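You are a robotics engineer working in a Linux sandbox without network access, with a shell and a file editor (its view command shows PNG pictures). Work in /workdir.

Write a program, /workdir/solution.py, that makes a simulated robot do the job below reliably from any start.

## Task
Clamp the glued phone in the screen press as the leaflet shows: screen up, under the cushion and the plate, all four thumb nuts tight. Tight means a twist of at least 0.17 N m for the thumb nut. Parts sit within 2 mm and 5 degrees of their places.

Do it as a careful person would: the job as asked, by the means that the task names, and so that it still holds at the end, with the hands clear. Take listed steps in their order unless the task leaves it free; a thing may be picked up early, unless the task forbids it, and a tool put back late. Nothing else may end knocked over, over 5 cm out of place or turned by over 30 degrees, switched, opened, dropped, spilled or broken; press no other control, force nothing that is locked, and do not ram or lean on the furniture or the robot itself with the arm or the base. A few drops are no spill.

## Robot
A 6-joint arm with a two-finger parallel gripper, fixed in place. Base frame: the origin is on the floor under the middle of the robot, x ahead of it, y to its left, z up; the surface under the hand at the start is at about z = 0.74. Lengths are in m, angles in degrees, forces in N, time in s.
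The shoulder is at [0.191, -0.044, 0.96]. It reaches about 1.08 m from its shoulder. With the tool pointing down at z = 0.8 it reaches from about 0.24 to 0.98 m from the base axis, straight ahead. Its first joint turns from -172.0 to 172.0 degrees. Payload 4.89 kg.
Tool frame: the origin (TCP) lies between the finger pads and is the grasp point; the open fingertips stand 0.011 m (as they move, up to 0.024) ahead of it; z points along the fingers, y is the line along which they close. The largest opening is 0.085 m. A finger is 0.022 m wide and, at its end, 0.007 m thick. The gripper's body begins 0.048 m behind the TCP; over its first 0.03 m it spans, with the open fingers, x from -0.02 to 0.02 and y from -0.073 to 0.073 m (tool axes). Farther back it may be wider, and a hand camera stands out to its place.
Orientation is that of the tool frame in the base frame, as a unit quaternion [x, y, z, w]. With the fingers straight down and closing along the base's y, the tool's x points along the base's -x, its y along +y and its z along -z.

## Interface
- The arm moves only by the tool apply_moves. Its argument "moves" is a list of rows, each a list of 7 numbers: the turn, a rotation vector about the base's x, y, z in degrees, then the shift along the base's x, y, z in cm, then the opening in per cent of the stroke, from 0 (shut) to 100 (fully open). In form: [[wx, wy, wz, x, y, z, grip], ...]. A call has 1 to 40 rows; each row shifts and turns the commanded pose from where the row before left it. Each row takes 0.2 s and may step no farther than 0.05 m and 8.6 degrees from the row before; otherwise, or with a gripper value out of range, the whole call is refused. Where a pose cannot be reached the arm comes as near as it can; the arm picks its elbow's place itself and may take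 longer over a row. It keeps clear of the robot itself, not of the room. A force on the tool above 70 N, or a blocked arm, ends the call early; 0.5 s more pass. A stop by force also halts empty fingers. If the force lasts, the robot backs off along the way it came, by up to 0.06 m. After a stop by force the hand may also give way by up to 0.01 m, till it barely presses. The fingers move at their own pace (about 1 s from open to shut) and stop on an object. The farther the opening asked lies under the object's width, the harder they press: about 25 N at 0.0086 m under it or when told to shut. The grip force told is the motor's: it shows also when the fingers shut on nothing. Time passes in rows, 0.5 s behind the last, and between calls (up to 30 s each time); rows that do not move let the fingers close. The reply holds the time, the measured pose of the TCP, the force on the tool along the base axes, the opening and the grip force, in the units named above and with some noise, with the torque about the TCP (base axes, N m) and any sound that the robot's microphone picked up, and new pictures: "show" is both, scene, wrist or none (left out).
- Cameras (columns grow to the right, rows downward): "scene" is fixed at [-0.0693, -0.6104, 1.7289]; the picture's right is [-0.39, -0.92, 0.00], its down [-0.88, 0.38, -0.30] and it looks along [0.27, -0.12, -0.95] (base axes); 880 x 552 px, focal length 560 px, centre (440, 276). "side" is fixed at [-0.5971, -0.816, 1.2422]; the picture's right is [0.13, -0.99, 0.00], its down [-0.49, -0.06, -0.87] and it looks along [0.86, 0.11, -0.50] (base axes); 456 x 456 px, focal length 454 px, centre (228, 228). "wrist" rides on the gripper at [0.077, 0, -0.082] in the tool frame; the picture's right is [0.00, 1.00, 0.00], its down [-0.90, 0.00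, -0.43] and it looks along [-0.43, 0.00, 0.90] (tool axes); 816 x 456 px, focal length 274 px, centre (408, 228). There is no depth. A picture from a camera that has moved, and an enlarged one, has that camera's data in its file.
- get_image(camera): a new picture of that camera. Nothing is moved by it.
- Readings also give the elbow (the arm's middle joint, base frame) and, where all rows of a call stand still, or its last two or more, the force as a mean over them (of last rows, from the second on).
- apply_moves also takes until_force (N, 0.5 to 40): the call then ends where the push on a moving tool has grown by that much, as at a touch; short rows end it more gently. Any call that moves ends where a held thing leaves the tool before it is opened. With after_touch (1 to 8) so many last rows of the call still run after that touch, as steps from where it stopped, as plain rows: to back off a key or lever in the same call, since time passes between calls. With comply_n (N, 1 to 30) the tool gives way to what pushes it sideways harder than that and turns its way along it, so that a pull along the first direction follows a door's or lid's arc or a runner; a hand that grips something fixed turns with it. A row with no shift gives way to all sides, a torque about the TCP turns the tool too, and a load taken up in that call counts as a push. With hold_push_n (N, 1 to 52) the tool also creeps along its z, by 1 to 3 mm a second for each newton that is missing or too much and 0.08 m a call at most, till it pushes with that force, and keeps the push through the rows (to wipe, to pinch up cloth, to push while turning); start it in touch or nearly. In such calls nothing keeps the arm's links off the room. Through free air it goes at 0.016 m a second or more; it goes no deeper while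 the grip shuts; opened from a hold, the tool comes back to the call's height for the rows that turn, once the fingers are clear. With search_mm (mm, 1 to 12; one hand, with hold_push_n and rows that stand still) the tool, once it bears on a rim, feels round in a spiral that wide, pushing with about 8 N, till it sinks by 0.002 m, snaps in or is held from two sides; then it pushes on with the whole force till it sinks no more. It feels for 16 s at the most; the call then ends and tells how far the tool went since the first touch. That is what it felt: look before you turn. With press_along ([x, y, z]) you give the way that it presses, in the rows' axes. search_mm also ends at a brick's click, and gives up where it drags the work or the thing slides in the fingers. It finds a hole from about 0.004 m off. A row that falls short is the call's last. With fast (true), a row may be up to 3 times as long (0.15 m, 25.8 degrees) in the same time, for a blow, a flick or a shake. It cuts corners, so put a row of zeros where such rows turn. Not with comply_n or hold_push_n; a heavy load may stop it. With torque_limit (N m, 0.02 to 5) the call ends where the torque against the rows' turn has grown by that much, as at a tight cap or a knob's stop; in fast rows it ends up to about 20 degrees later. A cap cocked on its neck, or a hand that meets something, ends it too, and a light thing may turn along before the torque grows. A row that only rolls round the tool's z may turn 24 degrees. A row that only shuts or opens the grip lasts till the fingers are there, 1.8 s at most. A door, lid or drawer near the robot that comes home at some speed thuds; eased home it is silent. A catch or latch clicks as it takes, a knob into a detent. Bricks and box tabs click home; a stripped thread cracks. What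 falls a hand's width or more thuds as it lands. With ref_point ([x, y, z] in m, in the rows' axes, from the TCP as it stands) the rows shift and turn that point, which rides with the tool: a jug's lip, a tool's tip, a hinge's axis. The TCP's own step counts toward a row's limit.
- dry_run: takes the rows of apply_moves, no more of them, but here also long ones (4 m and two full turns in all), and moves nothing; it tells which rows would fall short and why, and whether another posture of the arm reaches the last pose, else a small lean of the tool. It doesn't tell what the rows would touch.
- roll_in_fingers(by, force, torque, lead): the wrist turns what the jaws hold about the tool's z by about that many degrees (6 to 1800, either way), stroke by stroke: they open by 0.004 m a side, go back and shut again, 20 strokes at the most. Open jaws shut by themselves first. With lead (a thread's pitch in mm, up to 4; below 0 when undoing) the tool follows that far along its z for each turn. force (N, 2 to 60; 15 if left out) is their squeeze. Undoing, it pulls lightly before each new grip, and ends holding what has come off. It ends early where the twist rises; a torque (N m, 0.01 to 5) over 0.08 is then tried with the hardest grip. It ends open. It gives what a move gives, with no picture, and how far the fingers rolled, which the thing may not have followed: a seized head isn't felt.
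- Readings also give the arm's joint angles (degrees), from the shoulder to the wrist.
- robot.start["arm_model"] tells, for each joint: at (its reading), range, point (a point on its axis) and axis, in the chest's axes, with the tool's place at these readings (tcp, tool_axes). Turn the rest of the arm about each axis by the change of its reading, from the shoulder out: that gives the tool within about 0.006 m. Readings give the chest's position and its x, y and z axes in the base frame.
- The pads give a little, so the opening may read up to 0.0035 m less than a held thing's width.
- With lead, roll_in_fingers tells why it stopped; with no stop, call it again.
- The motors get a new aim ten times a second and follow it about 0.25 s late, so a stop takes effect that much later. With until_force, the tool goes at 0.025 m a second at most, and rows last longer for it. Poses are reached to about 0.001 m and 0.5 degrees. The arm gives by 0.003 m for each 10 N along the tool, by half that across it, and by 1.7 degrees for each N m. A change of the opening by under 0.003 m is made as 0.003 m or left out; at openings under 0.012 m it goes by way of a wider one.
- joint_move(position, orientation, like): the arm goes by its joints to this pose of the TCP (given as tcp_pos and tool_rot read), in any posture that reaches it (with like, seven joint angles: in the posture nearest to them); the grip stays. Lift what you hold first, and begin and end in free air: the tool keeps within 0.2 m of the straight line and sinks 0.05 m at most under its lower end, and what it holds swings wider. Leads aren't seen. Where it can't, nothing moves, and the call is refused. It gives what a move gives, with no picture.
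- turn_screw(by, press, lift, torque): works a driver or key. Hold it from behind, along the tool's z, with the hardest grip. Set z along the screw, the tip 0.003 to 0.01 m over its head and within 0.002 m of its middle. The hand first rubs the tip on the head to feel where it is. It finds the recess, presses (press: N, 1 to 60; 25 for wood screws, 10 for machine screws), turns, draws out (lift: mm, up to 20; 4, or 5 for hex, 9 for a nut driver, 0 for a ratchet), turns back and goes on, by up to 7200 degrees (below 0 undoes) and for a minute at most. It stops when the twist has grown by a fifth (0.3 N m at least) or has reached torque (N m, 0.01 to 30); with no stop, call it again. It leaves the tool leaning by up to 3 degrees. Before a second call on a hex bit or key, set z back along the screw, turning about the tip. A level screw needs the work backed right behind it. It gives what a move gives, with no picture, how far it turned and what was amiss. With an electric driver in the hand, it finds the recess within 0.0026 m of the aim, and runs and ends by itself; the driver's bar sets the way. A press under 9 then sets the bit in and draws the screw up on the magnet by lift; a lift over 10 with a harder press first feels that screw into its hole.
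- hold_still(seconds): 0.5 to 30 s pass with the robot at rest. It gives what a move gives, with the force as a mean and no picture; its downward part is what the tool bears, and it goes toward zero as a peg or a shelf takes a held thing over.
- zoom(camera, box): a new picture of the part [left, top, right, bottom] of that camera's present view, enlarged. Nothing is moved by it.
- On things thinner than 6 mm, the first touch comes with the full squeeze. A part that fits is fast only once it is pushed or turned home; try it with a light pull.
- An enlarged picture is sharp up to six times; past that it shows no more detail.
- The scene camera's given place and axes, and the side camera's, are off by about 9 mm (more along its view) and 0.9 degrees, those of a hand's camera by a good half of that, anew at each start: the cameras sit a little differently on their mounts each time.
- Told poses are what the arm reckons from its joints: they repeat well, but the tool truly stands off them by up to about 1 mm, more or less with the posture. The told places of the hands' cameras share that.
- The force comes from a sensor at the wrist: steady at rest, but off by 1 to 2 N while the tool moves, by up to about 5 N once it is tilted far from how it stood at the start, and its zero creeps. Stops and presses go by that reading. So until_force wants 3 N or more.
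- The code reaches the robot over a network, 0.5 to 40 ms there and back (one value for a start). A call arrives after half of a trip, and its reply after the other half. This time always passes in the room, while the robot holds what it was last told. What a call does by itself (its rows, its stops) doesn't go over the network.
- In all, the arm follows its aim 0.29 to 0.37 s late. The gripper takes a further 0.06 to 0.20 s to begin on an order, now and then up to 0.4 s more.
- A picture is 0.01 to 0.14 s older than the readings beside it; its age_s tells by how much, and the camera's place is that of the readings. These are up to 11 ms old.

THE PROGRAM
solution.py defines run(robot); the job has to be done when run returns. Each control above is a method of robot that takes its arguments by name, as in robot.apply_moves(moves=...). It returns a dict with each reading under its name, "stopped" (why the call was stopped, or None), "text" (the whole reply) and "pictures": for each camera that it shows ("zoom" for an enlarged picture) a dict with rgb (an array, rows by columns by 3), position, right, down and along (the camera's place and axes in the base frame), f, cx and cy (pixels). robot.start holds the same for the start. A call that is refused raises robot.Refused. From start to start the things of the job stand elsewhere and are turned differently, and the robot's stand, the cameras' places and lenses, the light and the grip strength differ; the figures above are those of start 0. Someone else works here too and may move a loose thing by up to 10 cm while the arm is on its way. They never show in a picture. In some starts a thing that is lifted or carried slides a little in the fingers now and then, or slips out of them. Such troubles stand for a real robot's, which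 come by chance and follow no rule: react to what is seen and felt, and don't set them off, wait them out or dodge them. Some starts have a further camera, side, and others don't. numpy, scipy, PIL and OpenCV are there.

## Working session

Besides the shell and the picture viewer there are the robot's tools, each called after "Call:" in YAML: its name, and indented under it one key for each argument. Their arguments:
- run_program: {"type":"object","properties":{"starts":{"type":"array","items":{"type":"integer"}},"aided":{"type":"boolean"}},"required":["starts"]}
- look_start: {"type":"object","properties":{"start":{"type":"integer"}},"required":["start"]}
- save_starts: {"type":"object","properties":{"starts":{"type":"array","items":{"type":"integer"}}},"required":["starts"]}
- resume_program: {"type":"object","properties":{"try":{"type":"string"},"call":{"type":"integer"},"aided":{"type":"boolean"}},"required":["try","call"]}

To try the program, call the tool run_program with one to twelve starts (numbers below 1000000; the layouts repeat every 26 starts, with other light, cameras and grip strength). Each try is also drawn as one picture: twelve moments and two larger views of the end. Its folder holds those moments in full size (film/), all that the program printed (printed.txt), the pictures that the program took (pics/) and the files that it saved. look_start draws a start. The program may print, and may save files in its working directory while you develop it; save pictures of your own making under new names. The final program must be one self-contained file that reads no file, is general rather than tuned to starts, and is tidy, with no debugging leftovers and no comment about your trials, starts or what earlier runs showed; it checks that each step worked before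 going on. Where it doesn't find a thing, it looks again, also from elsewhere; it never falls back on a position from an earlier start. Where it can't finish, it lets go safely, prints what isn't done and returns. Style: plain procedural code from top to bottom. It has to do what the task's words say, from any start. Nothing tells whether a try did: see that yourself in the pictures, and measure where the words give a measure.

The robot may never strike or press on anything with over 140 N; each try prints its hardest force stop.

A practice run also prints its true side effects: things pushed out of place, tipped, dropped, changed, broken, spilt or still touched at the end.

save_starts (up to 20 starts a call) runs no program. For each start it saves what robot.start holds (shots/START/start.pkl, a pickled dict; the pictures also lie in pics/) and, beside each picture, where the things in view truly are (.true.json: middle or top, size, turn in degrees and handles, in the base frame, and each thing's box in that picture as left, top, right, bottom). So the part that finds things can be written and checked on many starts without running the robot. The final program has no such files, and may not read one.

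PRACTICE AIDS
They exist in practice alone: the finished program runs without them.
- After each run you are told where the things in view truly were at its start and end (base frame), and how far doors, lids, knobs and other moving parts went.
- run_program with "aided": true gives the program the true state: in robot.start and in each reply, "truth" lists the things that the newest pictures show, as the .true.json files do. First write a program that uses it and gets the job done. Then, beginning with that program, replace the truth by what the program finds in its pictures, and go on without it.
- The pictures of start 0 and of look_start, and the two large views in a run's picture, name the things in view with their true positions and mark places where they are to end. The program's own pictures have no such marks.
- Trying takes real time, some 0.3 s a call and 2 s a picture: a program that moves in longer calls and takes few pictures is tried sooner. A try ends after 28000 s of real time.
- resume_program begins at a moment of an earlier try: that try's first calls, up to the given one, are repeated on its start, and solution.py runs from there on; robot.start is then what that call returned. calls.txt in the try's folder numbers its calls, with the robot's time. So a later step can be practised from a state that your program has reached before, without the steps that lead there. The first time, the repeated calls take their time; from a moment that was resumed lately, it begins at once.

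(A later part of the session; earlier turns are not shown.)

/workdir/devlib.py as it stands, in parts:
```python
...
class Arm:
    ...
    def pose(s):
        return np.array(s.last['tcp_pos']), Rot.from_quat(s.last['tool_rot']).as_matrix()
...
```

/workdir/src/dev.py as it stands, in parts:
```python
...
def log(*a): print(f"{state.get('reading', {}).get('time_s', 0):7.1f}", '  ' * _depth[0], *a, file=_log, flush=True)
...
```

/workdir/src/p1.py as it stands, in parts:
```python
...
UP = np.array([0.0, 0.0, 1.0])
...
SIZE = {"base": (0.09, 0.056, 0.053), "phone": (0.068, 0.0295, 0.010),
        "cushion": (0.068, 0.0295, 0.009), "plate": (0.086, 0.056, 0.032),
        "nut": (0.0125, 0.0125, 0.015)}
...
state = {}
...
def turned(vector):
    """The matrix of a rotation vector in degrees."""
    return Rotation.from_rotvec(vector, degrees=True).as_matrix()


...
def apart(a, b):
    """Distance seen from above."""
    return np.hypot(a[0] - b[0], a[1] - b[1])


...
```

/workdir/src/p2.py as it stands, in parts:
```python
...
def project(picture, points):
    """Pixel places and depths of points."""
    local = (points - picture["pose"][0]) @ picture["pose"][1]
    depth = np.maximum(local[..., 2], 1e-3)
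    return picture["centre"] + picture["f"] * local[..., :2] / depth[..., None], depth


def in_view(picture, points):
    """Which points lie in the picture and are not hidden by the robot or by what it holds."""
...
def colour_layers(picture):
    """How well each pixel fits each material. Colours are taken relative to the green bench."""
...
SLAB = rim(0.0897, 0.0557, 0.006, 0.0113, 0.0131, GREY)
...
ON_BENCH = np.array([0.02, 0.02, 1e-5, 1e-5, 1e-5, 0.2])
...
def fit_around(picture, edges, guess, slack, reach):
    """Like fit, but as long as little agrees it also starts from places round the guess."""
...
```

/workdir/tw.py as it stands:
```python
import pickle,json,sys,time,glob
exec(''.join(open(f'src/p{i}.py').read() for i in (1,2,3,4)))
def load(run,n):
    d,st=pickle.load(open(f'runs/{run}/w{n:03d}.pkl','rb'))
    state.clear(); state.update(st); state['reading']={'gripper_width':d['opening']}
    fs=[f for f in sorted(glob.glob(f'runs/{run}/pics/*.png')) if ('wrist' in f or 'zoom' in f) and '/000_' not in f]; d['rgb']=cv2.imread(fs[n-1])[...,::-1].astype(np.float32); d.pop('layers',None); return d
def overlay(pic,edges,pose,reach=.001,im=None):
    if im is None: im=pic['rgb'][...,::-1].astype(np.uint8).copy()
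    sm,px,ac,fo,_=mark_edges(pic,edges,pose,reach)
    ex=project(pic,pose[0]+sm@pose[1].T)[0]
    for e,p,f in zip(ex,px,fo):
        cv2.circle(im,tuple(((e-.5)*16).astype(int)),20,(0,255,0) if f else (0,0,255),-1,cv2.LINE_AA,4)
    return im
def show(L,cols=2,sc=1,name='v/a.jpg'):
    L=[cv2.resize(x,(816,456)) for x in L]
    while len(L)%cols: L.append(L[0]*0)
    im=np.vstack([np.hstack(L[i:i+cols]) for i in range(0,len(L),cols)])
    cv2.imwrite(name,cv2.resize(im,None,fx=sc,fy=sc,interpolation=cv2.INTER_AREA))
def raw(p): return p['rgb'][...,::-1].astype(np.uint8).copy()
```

View /workdir/v/a.jpg

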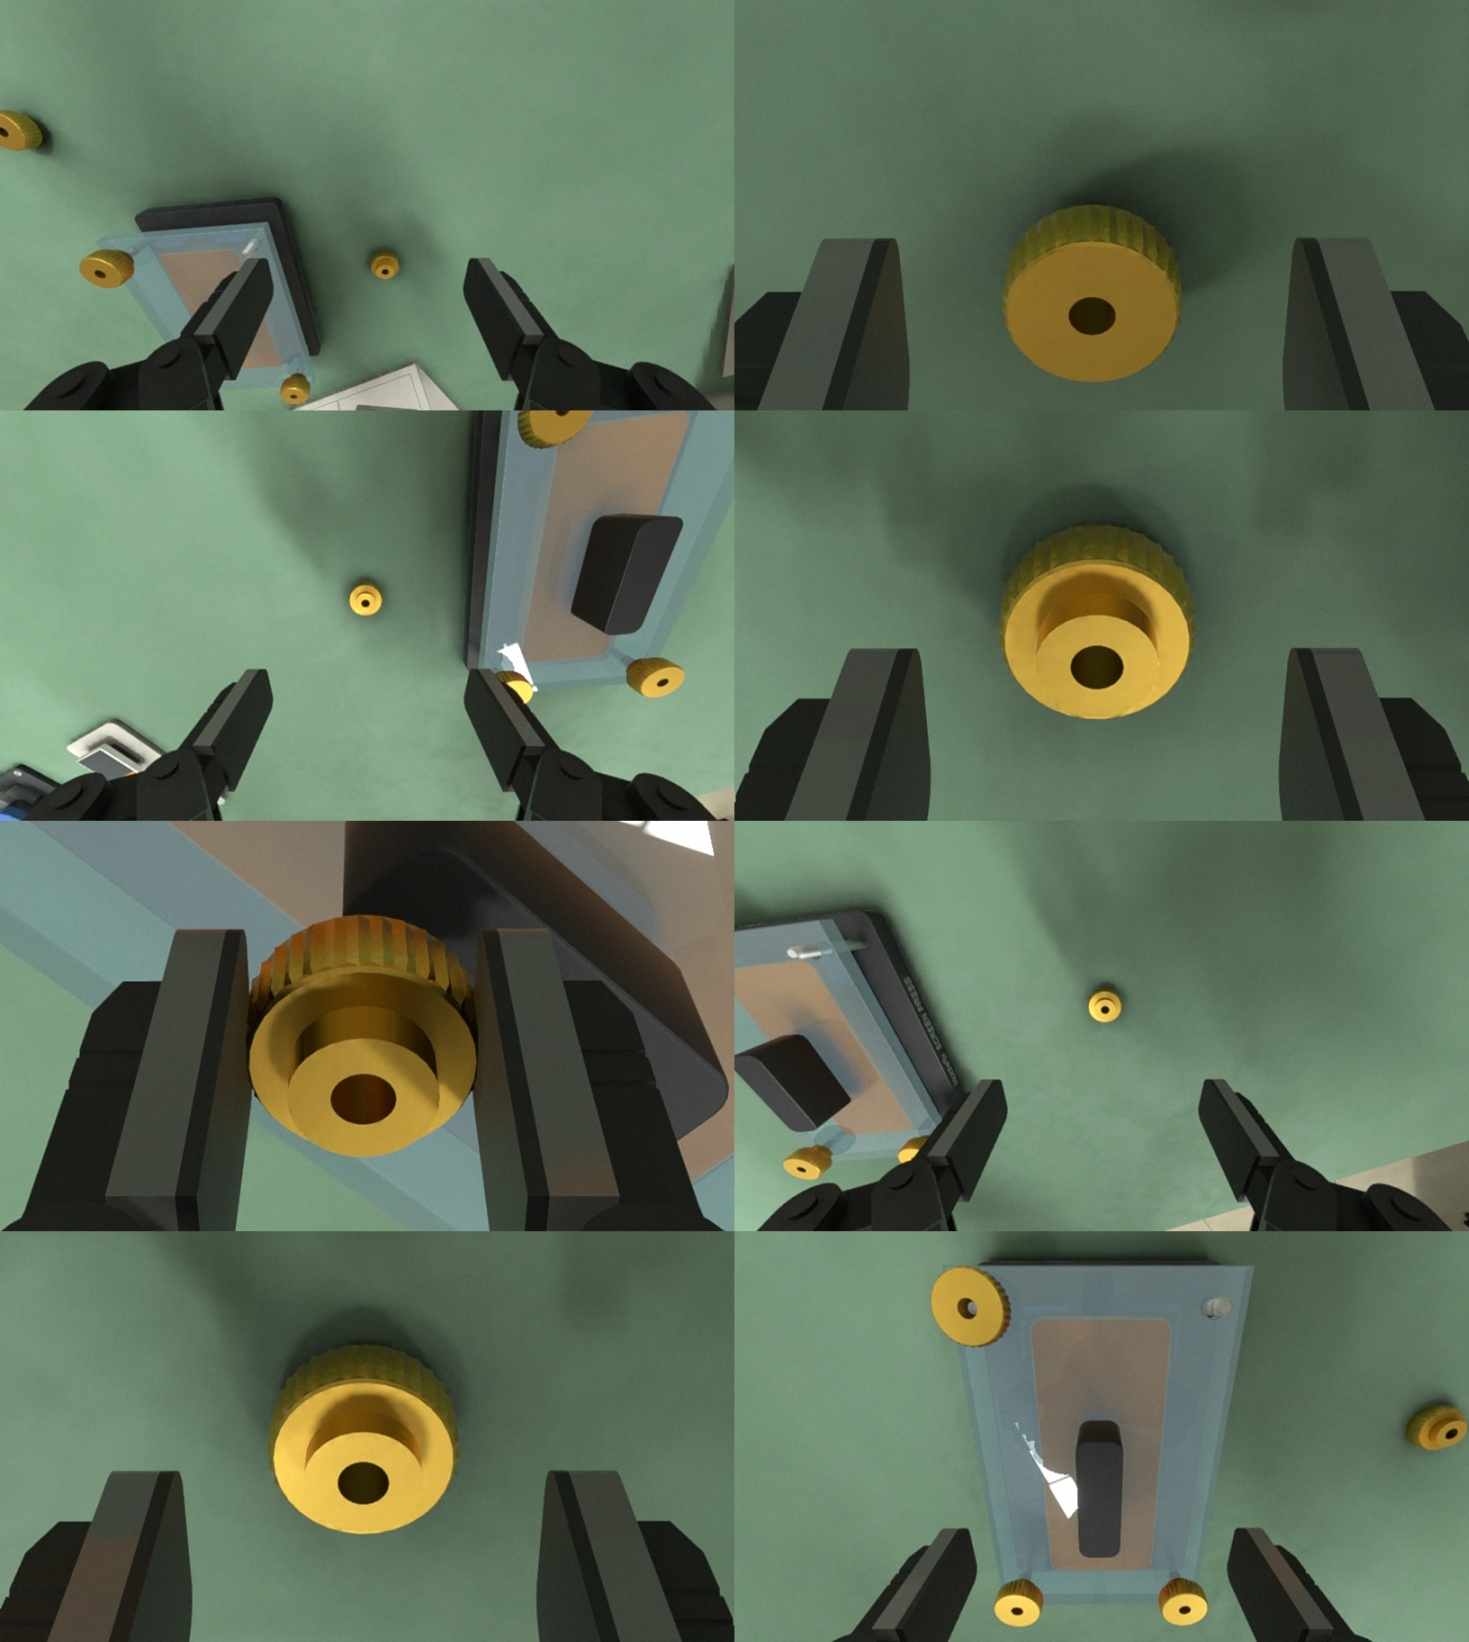

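```bash
cd /workdir && grep -v "^ *[0-9.]* *fit" runs/017_start16/log.txt | grep -n -B14 -m1 "met something beside" | cut -c1-220; grep -v "^ *[0-9.]* *fit" runs/017_start16/log.txt | grep -i -E "mishap" | cut -c1-150; grep -n -B22 -m1 "met something beside" runs/017_start16/log.txt | grep fit | cut -c1-200; for s in 3 9 13 17 19 22 23; do echo "== $s"; grep -A12 -E "^ *[0-9.]+ (twist|turn_further|snug)" runs/017_start$s/log.txt | grep -E "^ *[0-9.]+ (twist|turn_further|snug|  <- [0-9i])|^ *[0-9.]+ <- " | awk '{ if ($2=="twist") printf "\n%s T%s(%s) ", $1,$3,$6; else if ($2=="turn_further") printf "\n%s F%s ", $1,$3; else if ($2=="<-") printf "%s ", $3}' | tr '\n' ' ' | fold -w 200; echo; tail -2 runs/017_start$s/printed.txt; done
```

```text
338-  747.9  put_nut_on 3
339-  747.9    look_at_press
340-  753.1      go (0.4041,-0.5692,0.8454 y84.2 t0.0) miss [-0.5  0.5 -0.1] 0.61 4.2s j7 26 cl 0.133
341-  753.1    <- pic63
342-  753.1    ready_press
343-  753.1    find nut
344-  754.9      go (0.5027,-0.5147,0.8454 y90.0 t0.0) miss [ 0.2  0.2 -0.4] 0.3 1.8s j7 29 cl 0.171
345-  754.9        sightings pic64 nut [0.5027, -0.5147, 0.74] 0.14 0 -> [[0.9999 (0.5082,-0.5072,0.7404 y0.0 t0.0)] [0.5281 (0.4402,-0.5232,0.7404 y0.0 t0.0)]]
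346-  754.9      spot pic64 nut (0.5027,-0.5147,0.7400 y0.0 t0.0) -> (0.5076,-0.5069,0.7404 y-2.7 t0.0)
347-  754.9    <- (0.5076,-0.5069,0.7404 y-2.7 t0.0)
348-  754.9    pick nut (0.5076,-0.5069,0.7404 y0.0 t0.0) [[0 0 0] [15 0 0] [30 0 0] [45 0 0] [60 0 0] [75 0 0]]
349-  756.3      go (0.5076,-0.5069,0.8454 y90.0 t0.0) miss [-0.4 -0.1 -0. ] 0.49 1.4s j7 30 cl 0.173
350-  757.7      go (0.5076,-0.5069,0.7915 y90.0 t0.0) miss [-0.2 -0.3 -0. ] 0.4 1.4s j7 30 cl 0.190
351-  759.9      send 12 {'until_force': 4.0} (0.5080,-0.5069,0.7801 y90.2 t0.4) F [0.8, -0.1, -0.3] w 0.0392 stopped in row 8: the force on the tool changed by as much as was aske
352:  759.9      !! pick Mishap('the fingers met something beside the nut')
   84.8      !! find Mishap("the base can't be found")
   84.8    !! calibrate Mishap("the base can't be found")
  153.5      !! find Mishap("the base can't be found")
  153.5    !! calibrate Mishap("the base can't be found")
  222.2      !! find Mishap("the base can't be found")
  222.2    !! calibrate Mishap("the base can't be found")
  292.1      !! find Mishap("the base can't be found")
  292.1    !! calibrate Mishap("the base can't be found")
  759.9      !! pick Mishap('the fingers met something beside the nut')
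  759.9    !! put_nut_on Mishap('the fingers met something beside the nut')
  772.1      !! pick Mishap('the fingers met something beside the nut')
  772.1    !! put_nut_on Mishap('the fingers met something beside the nut')
  784.6      !! pick Mishap('the fingers met something beside the nut')
  784.6    !! put_nut_on Mishap('the fingers met something beside the nut')
  796.8      !! pick Mishap('the fingers met something beside the nut')
  796.8    !! put_nut_on Mishap('the fingers met something beside the nut')
  810.2      !! pick Mishap('the fingers met something beside the nut')
  810.2    !! put_nut_on Mishap('the fingers met something beside the nut')
  822.4      !! pick Mishap('the fingers met something beside the nut')
  822.4    !! put_nut_on Mishap('the fingers met something beside the nut')
579-  753.1      fit w63 e208 s1e-05 share 0.88 d [-0.1 -0.   0. ] [0. 0. 0.] (0.4041,-0.5693,0.7405 y84.2 t0.0)
585-  754.9        fit w64 e72 s1e-05 share 0.85 d [-0.6  0.3 -0. ] [ 0.  -0.  -2.7] (0.5076,-0.5069,0.7404 y-2.7 t0.0)
591-  757.7      fit w65 e72 s1e-05 share 1.00 d [0.  0.6 0. ] [-0.   0.   4.2] (0.5077,-0.5063,0.7405 y4.2 t0.0)
== 3

The phone is clamped and all four nuts are tight.
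sim 888s real 1598s pics 61
== 9

The phone is clamped and all four nuts are tight.
sim 1035s real 1841s pics 71
== 13

The phone is clamped and all four nuts are tight.
sim 958s real 1749s pics 67
== 17

The phone is clamped and all four nuts are tight.
sim 1026s real 1832s pics 71
== 19

The phone is clamped and all four nuts are tight.
sim 1013s real 2006s pics 68
== 22

The phone is clamped and all four nuts are tight.
sim 998s real 1828s pics 70
== 23

The phone is clamped and all four nuts are tight.
sim 1059s real 1837s pics 78
```

```bash
cd /workdir && cat > tl.sh <<'E'
#!/bin/bash
# tightening summary of run folders
for d in "$@"; do echo "== $d"; python3 - "$d" <<'P'
import re,sys
out=[];cur=None
for l in open(sys.argv[1]+'/log.txt'):
    m=re.match(r'\s*[\d.]+ ( *)(twist|turn_further|snug) (\d)(?: ([\d.]+) ([\d.]+))?',l)
    if m:
        if m[2]=='twist': cur=len(m[1]); out.append(('s' if float(m[4])<.1 else 'T' if float(m[5])>80 else 'V')+m[3]+':')
        elif m[2]=='turn_further': out.append('F'+m[3])
        continue
    m=re.match(r'\s*[\d.]+ ( *)<- ([\d.inf-]+)$',l)
    if m and cur is not None and len(m[1])==cur: out[-1]+='%.0f'%float(m[2]); cur=None
print(' '.join(out))
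P
done
E
chmod +x tl.sh; ./tl.sh runs/017_start{3,9,13,17,19,22,23}; python3 - <<'E'
exec(open('tw.py').read())
L=[raw(load('017_start16',n)) for n in (63,64,65)]
L.append(cv2.imread(sorted(glob.glob('runs/017_start16/film/*'))[-1]))
show(L,2,0.9)
print(state['base'],state['boards'])
E
```

```text
== runs/017_start3
s0:283 s1:197 s2:213 s3:258 T0:2 T1:67 T2:40 T3:17 T0:4 T1:15 T2:2 T3:1 F0 F1 F2 F3 F0 F1 F2 F3 V0:0 V1:0 V2:0 V3:0
== runs/017_start9
s0:inf s0:17 s1:116 s2:208 s3:257 T0:1 T1:inf T2:21 T3:30 T0:0 T1:44 T2:12 T3:4 F0 F1 F2 F3 F0 F1 F2 F3 V0:0 V1:18 V2:0 V3:1 F1 V0:0 V1:0 V2:0 V3:0
== runs/017_start13
s0:287 s1:126 s2:244 s3:257 T0:2 T1:inf T2:31 T3:16 T0:2 T1:49 T2:2 T3:4 F0 F1 F2 F3 F0 F1 F2 F3 V0:18 V1:0 V2:14 V3:0 F0 F2 V0:1 V1:0 V2:1 V3:0
== runs/017_start17
s0:290 s1:173 s2:199 s3:277 T0:1 T1:54 T2:64 T3:10 T0:30 T1:42 T2:2 T3:10 F0 F1 F2 F3 F0 F1 F2 F3 V0:18 V1:7 V2:1 V3:1 F0 V0:1 V1:1 V2:1 V3:2
== runs/017_start19
s0:289 s1:212 s2:247 s3:284 T0:15 T1:45 T2:30 T3:6 T0:7 T1:4 T2:8 T3:8 F0 F1 F2 F3 F0 F1 F2 F3 V0:13 V1:4 V2:2 V3:1 F0 V0:0 V1:1 V2:1 V3:1
== runs/017_start22
s0:269 s1:104 s2:226 s3:250 T0:1 T1:inf T2:39 T3:20 T0:1 T1:62 T2:3 T3:2 F0 F1 F2 F3 F0 F1 F2 F3 V0:0 V1:14 V2:0 V3:1 F1 V0:0 V1:1 V2:0 V3:1
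== runs/017_start23
s0:275 s1:155 s2:221 s3:244 T0:1 T1:inf T2:66 T3:11 T0:26 T1:25 T2:2 T3:9 F0 F1 F2 F3 F0 F1 F2 F3 V0:0 V1:1 V2:0 V3:0
(array([ 0.404125  , -0.56928257,  0.74045   ]), array([[ 0.10159208, -0.99482614,  0.        ],
       [ 0.99482614,  0.10159208,  0.        ],
       [ 0.        ,  0.        ,  1.        ]])) [(array([ 0.84439645, -0.70918322,  0.74      ]), array([6.123234e-17, 1.000000e+00, 0.000000e+00]), np.float64(0.4400000000000004), array([-1.000000e+00,  6.123234e-17,  0.000000e+00])), (array([ 1.06050524, -0.2204842 ,  0.74      ]), array([0.1391731 , 0.99026807, 0.        ]), np.float64(0.11673581181071163), array([-0.99026807,  0.1391731 ,  0.        ]))]
```

View /workdir/v/a.jpg

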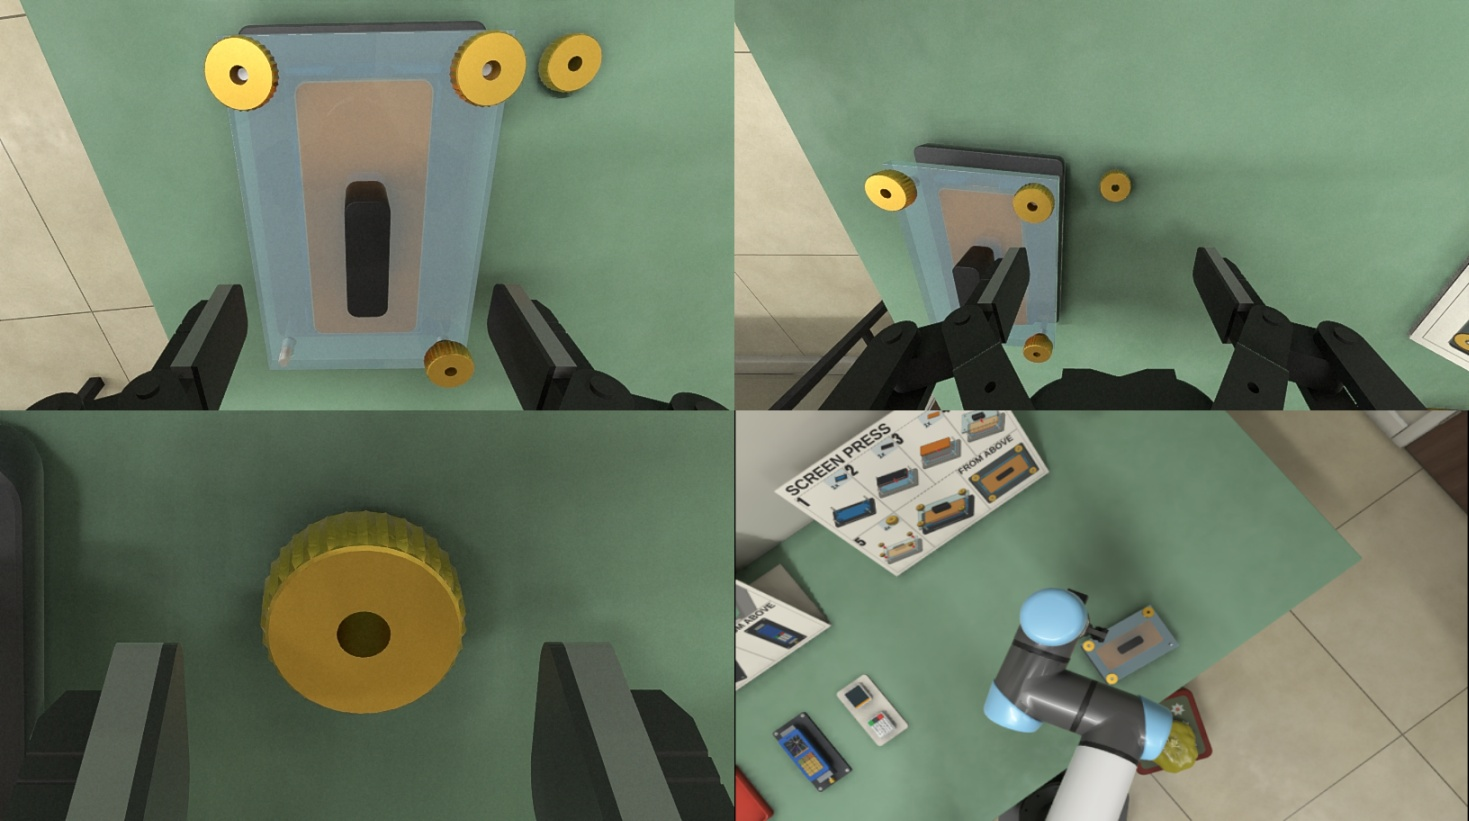

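```bash
cd /workdir
grep -h -A3 "drag_nearer" runs/01[07]_*/log.txt | grep " go " | awk '{print $3,$4,$5}' | sort | uniq | head -20
cat > t23.py <<'E'
exec(open('tw.py').read())
import re,os
def purity(pic,kind,pose):
    x,y=np.meshgrid(np.linspace(-.9,.9,30)*SIZE[kind][0],np.linspace(-.85,.85,14)*SIZE[kind][1])
    pts=pose[0]+np.stack([x.ravel(),y.ravel(),np.full(x.size,SIZE[kind][2])],1)@pose[1].T
    ok=in_view(pic,pts); px=project(pic,pts[ok])[0].astype(int); L=colour_layers(pic)
    return {k:round(float(L[k][px[:,1],px[:,0]].mean()),2) for k in ('dark','white','blue','bench','orange','glass')}
L=[]
for d in sorted(glob.glob('runs/017_*')+glob.glob('runs/010_*')):
    run=os.path.basename(d)
    for l in open(d+'/log.txt'):
        m=re.search(r'spot pic(\d+) phone .*-> \(([-\d.]+),([-\d.]+),([-\d.]+) y([-\d.]+) t([\d.]+)',l)
        if m:
            pic=load(run,int(m[1])); pose=(np.array([float(m[i]) for i in (2,3,4)]),turned(UP*float(m[5])))
            print(run,m[1],m[4],m[6],purity(pic,'phone',pose))
E
python3 t23.py
cat > t24.py <<'E'
exec(open('tw.py').read())
import re,os
for d in sorted(glob.glob('runs/017_*')):
    run=os.path.basename(d); T=open(d+'/log.txt').read()
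    out=[]
    for m in re.finditer(r'look_at_press[^\n]*\n(?:[^\n]*\n){1,6}?[^\n]*<- pic(\d+)',T):
        pic=load(run,int(m[1]))
        if len(state['done'])==3:
            p,s=fit_around(pic,SLAB,state['base'],ON_BENCH,.006)
            out.append(f"{s:.2f}/{1e3*apart(p[0],state['base'][0]):.1f}")
    print(run,*out[:8])
E
python3 t24.py
```

```text
(-0.0599,-0.7090,0.8447 y-170.0 t10.0)
(-0.1159,-0.7256,0.8447 y180.0 t10.0)
(0.0932,-0.9446,0.8476 y-80.0 t10.0)
(0.5307,0.7451,0.9401 y-131.0 t0.0)
(0.5910,-0.7707,0.8454 y-80.0 t10.0)
(0.6999,-0.6604,0.8447 y-70.0 t10.0)
(0.7083,-0.7141,0.8451 y-70.0 t15.0)
(0.7369,-0.6430,0.8450 y-30.0 t10.0)
(0.7431,-0.7128,0.8455 y-40.0 t20.0)
(0.7534,0.6336,0.8455 y50.0 t10.0)
(0.7863,0.6965,0.8455 y50.0 t25.0)
(0.7944,-0.5944,0.8449 y-60.0 t10.0)
(1.0064,-0.0400,0.8456 y10.0 t10.0)
017_start13 6 0.7400 0.0 {'dark': 0.69, 'white': 0.29, 'blue': 0.0, 'bench': 0.0, 'orange': 0.0, 'glass': 0.23}
017_start14 6 0.8003 8.9 {'dark': 0.61, 'white': 0.04, 'blue': 0.2, 'bench': 0.0, 'orange': 0.0, 'glass': 0.04}
017_start14 8 0.7565 12.6 {'dark': 0.73, 'white': 0.01, 'blue': 0.2, 'bench': 0.0, 'orange': 0.0, 'glass': 0.01}
017_start14 10 0.7950 12.2 {'dark': 0.65, 'white': 0.03, 'blue': 0.18, 'bench': 0.0, 'orange': 0.0, 'glass': 0.03}
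017_start14 12 0.7506 14.9 {'dark': 0.71, 'white': 0.01, 'blue': 0.2, 'bench': 0.01, 'orange': 0.0, 'glass': 0.01}
017_start14 14 0.7653 15.8 {'dark': 0.7, 'white': 0.02, 'blue': 0.19, 'bench': 0.01, 'orange': 0.0, 'glass': 0.02}
017_start14 16 0.7443 11.9 {'dark': 0.75, 'white': 0.01, 'blue': 0.2, 'bench': 0.0, 'orange': 0.0, 'glass': 0.0}
017_start16 34 0.7404 0.0 {'dark': 1.0, 'white': 0.0, 'blue': 0.0, 'bench': 0.0, 'orange': 0.0, 'glass': 0.0}
017_start17 6 0.7400 0.0 {'dark': 1.0, 'white': 0.0, 'blue': 0.0, 'bench': 0.0, 'orange': 0.0, 'glass': 0.0}
017_start19 6 0.7407 0.0 {'dark': 0.56, 'white': 0.41, 'blue': 0.0, 'bench': 0.0, 'orange': 0.0, 'glass': 0.33}
017_start22 6 0.7401 0.0 {'dark': 1.0, 'white': 0.0, 'blue': 0.0, 'bench': 0.0, 'orange': 0.0, 'glass': 0.0}
017_start23 6 0.7405 0.0 {'dark': 0.94, 'white': 0.06, 'blue': 0.0, 'bench': 0.0, 'orange': 0.0, 'glass': 0.05}
017_start23 10 0.7584 0.9 {'dark': 1.0, 'white': 0.0, 'blue': 0.0, 'bench': 0.0, 'orange': 0.0, 'glass': 0.0}
017_start3 6 0.7407 0.0 {'dark': 1.0, 'white': 0.0, 'blue': 0.0, 'bench': 0.0, 'orange': 0.0, 'glass': 0.0}
017_start5 6 0.7397 0.0 {'dark': 0.87, 'white': 0.12, 'blue': 0.0, 'bench': 0.0, 'orange': 0.0, 'glass': 0.1}
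017_start9 7 0.7400 0.0 {'dark': 0.99, 'white': 0.01, 'blue': 0.0, 'bench': 0.0, 'orange': 0.0, 'glass': 0.01}
017_start9 10 0.7400 0.0 {'dark': 1.0, 'white': 0.0, 'blue': 0.0, 'bench': 0.0, 'orange': 0.0, 'glass': 0.0}
017_start13 0.60/11.9 0.60/12.5 0.50/12.6 0.47/12.2 0.45/11.9
017_start14
017_start16 0.46/10.7 0.49/11.2 0.50/10.7 0.50/10.7 0.49/10.7 0.46/10.6 0.49/10.8 0.50/10.9
017_start17 0.61/13.0 0.60/11.8 0.60/12.0 0.55/11.8 0.57/11.6
017_start19 0.52/1.2 0.60/12.9 0.52/1.0
017_start20
017_start22 0.58/10.8 0.58/11.7 0.49/12.5 0.50/12.1
017_start23 0.60/12.1 0.61/12.7 0.63/11.5 0.62/11.3 0.57/12.5
017_start3 0.49/13.5 0.47/12.8 0.63/13.2 0.58/13.5 0.50/13.5
017_start5 0.46/12.5 0.47/12.9 0.45/13.1 0.47/12.7 0.47/13.1 0.46/12.3 0.43/12.9 0.50/12.9
017_start7
017_start9 0.54/12.8 0.46/10.5 0.52/12.9 0.52/12.9 0.41/10.2
```

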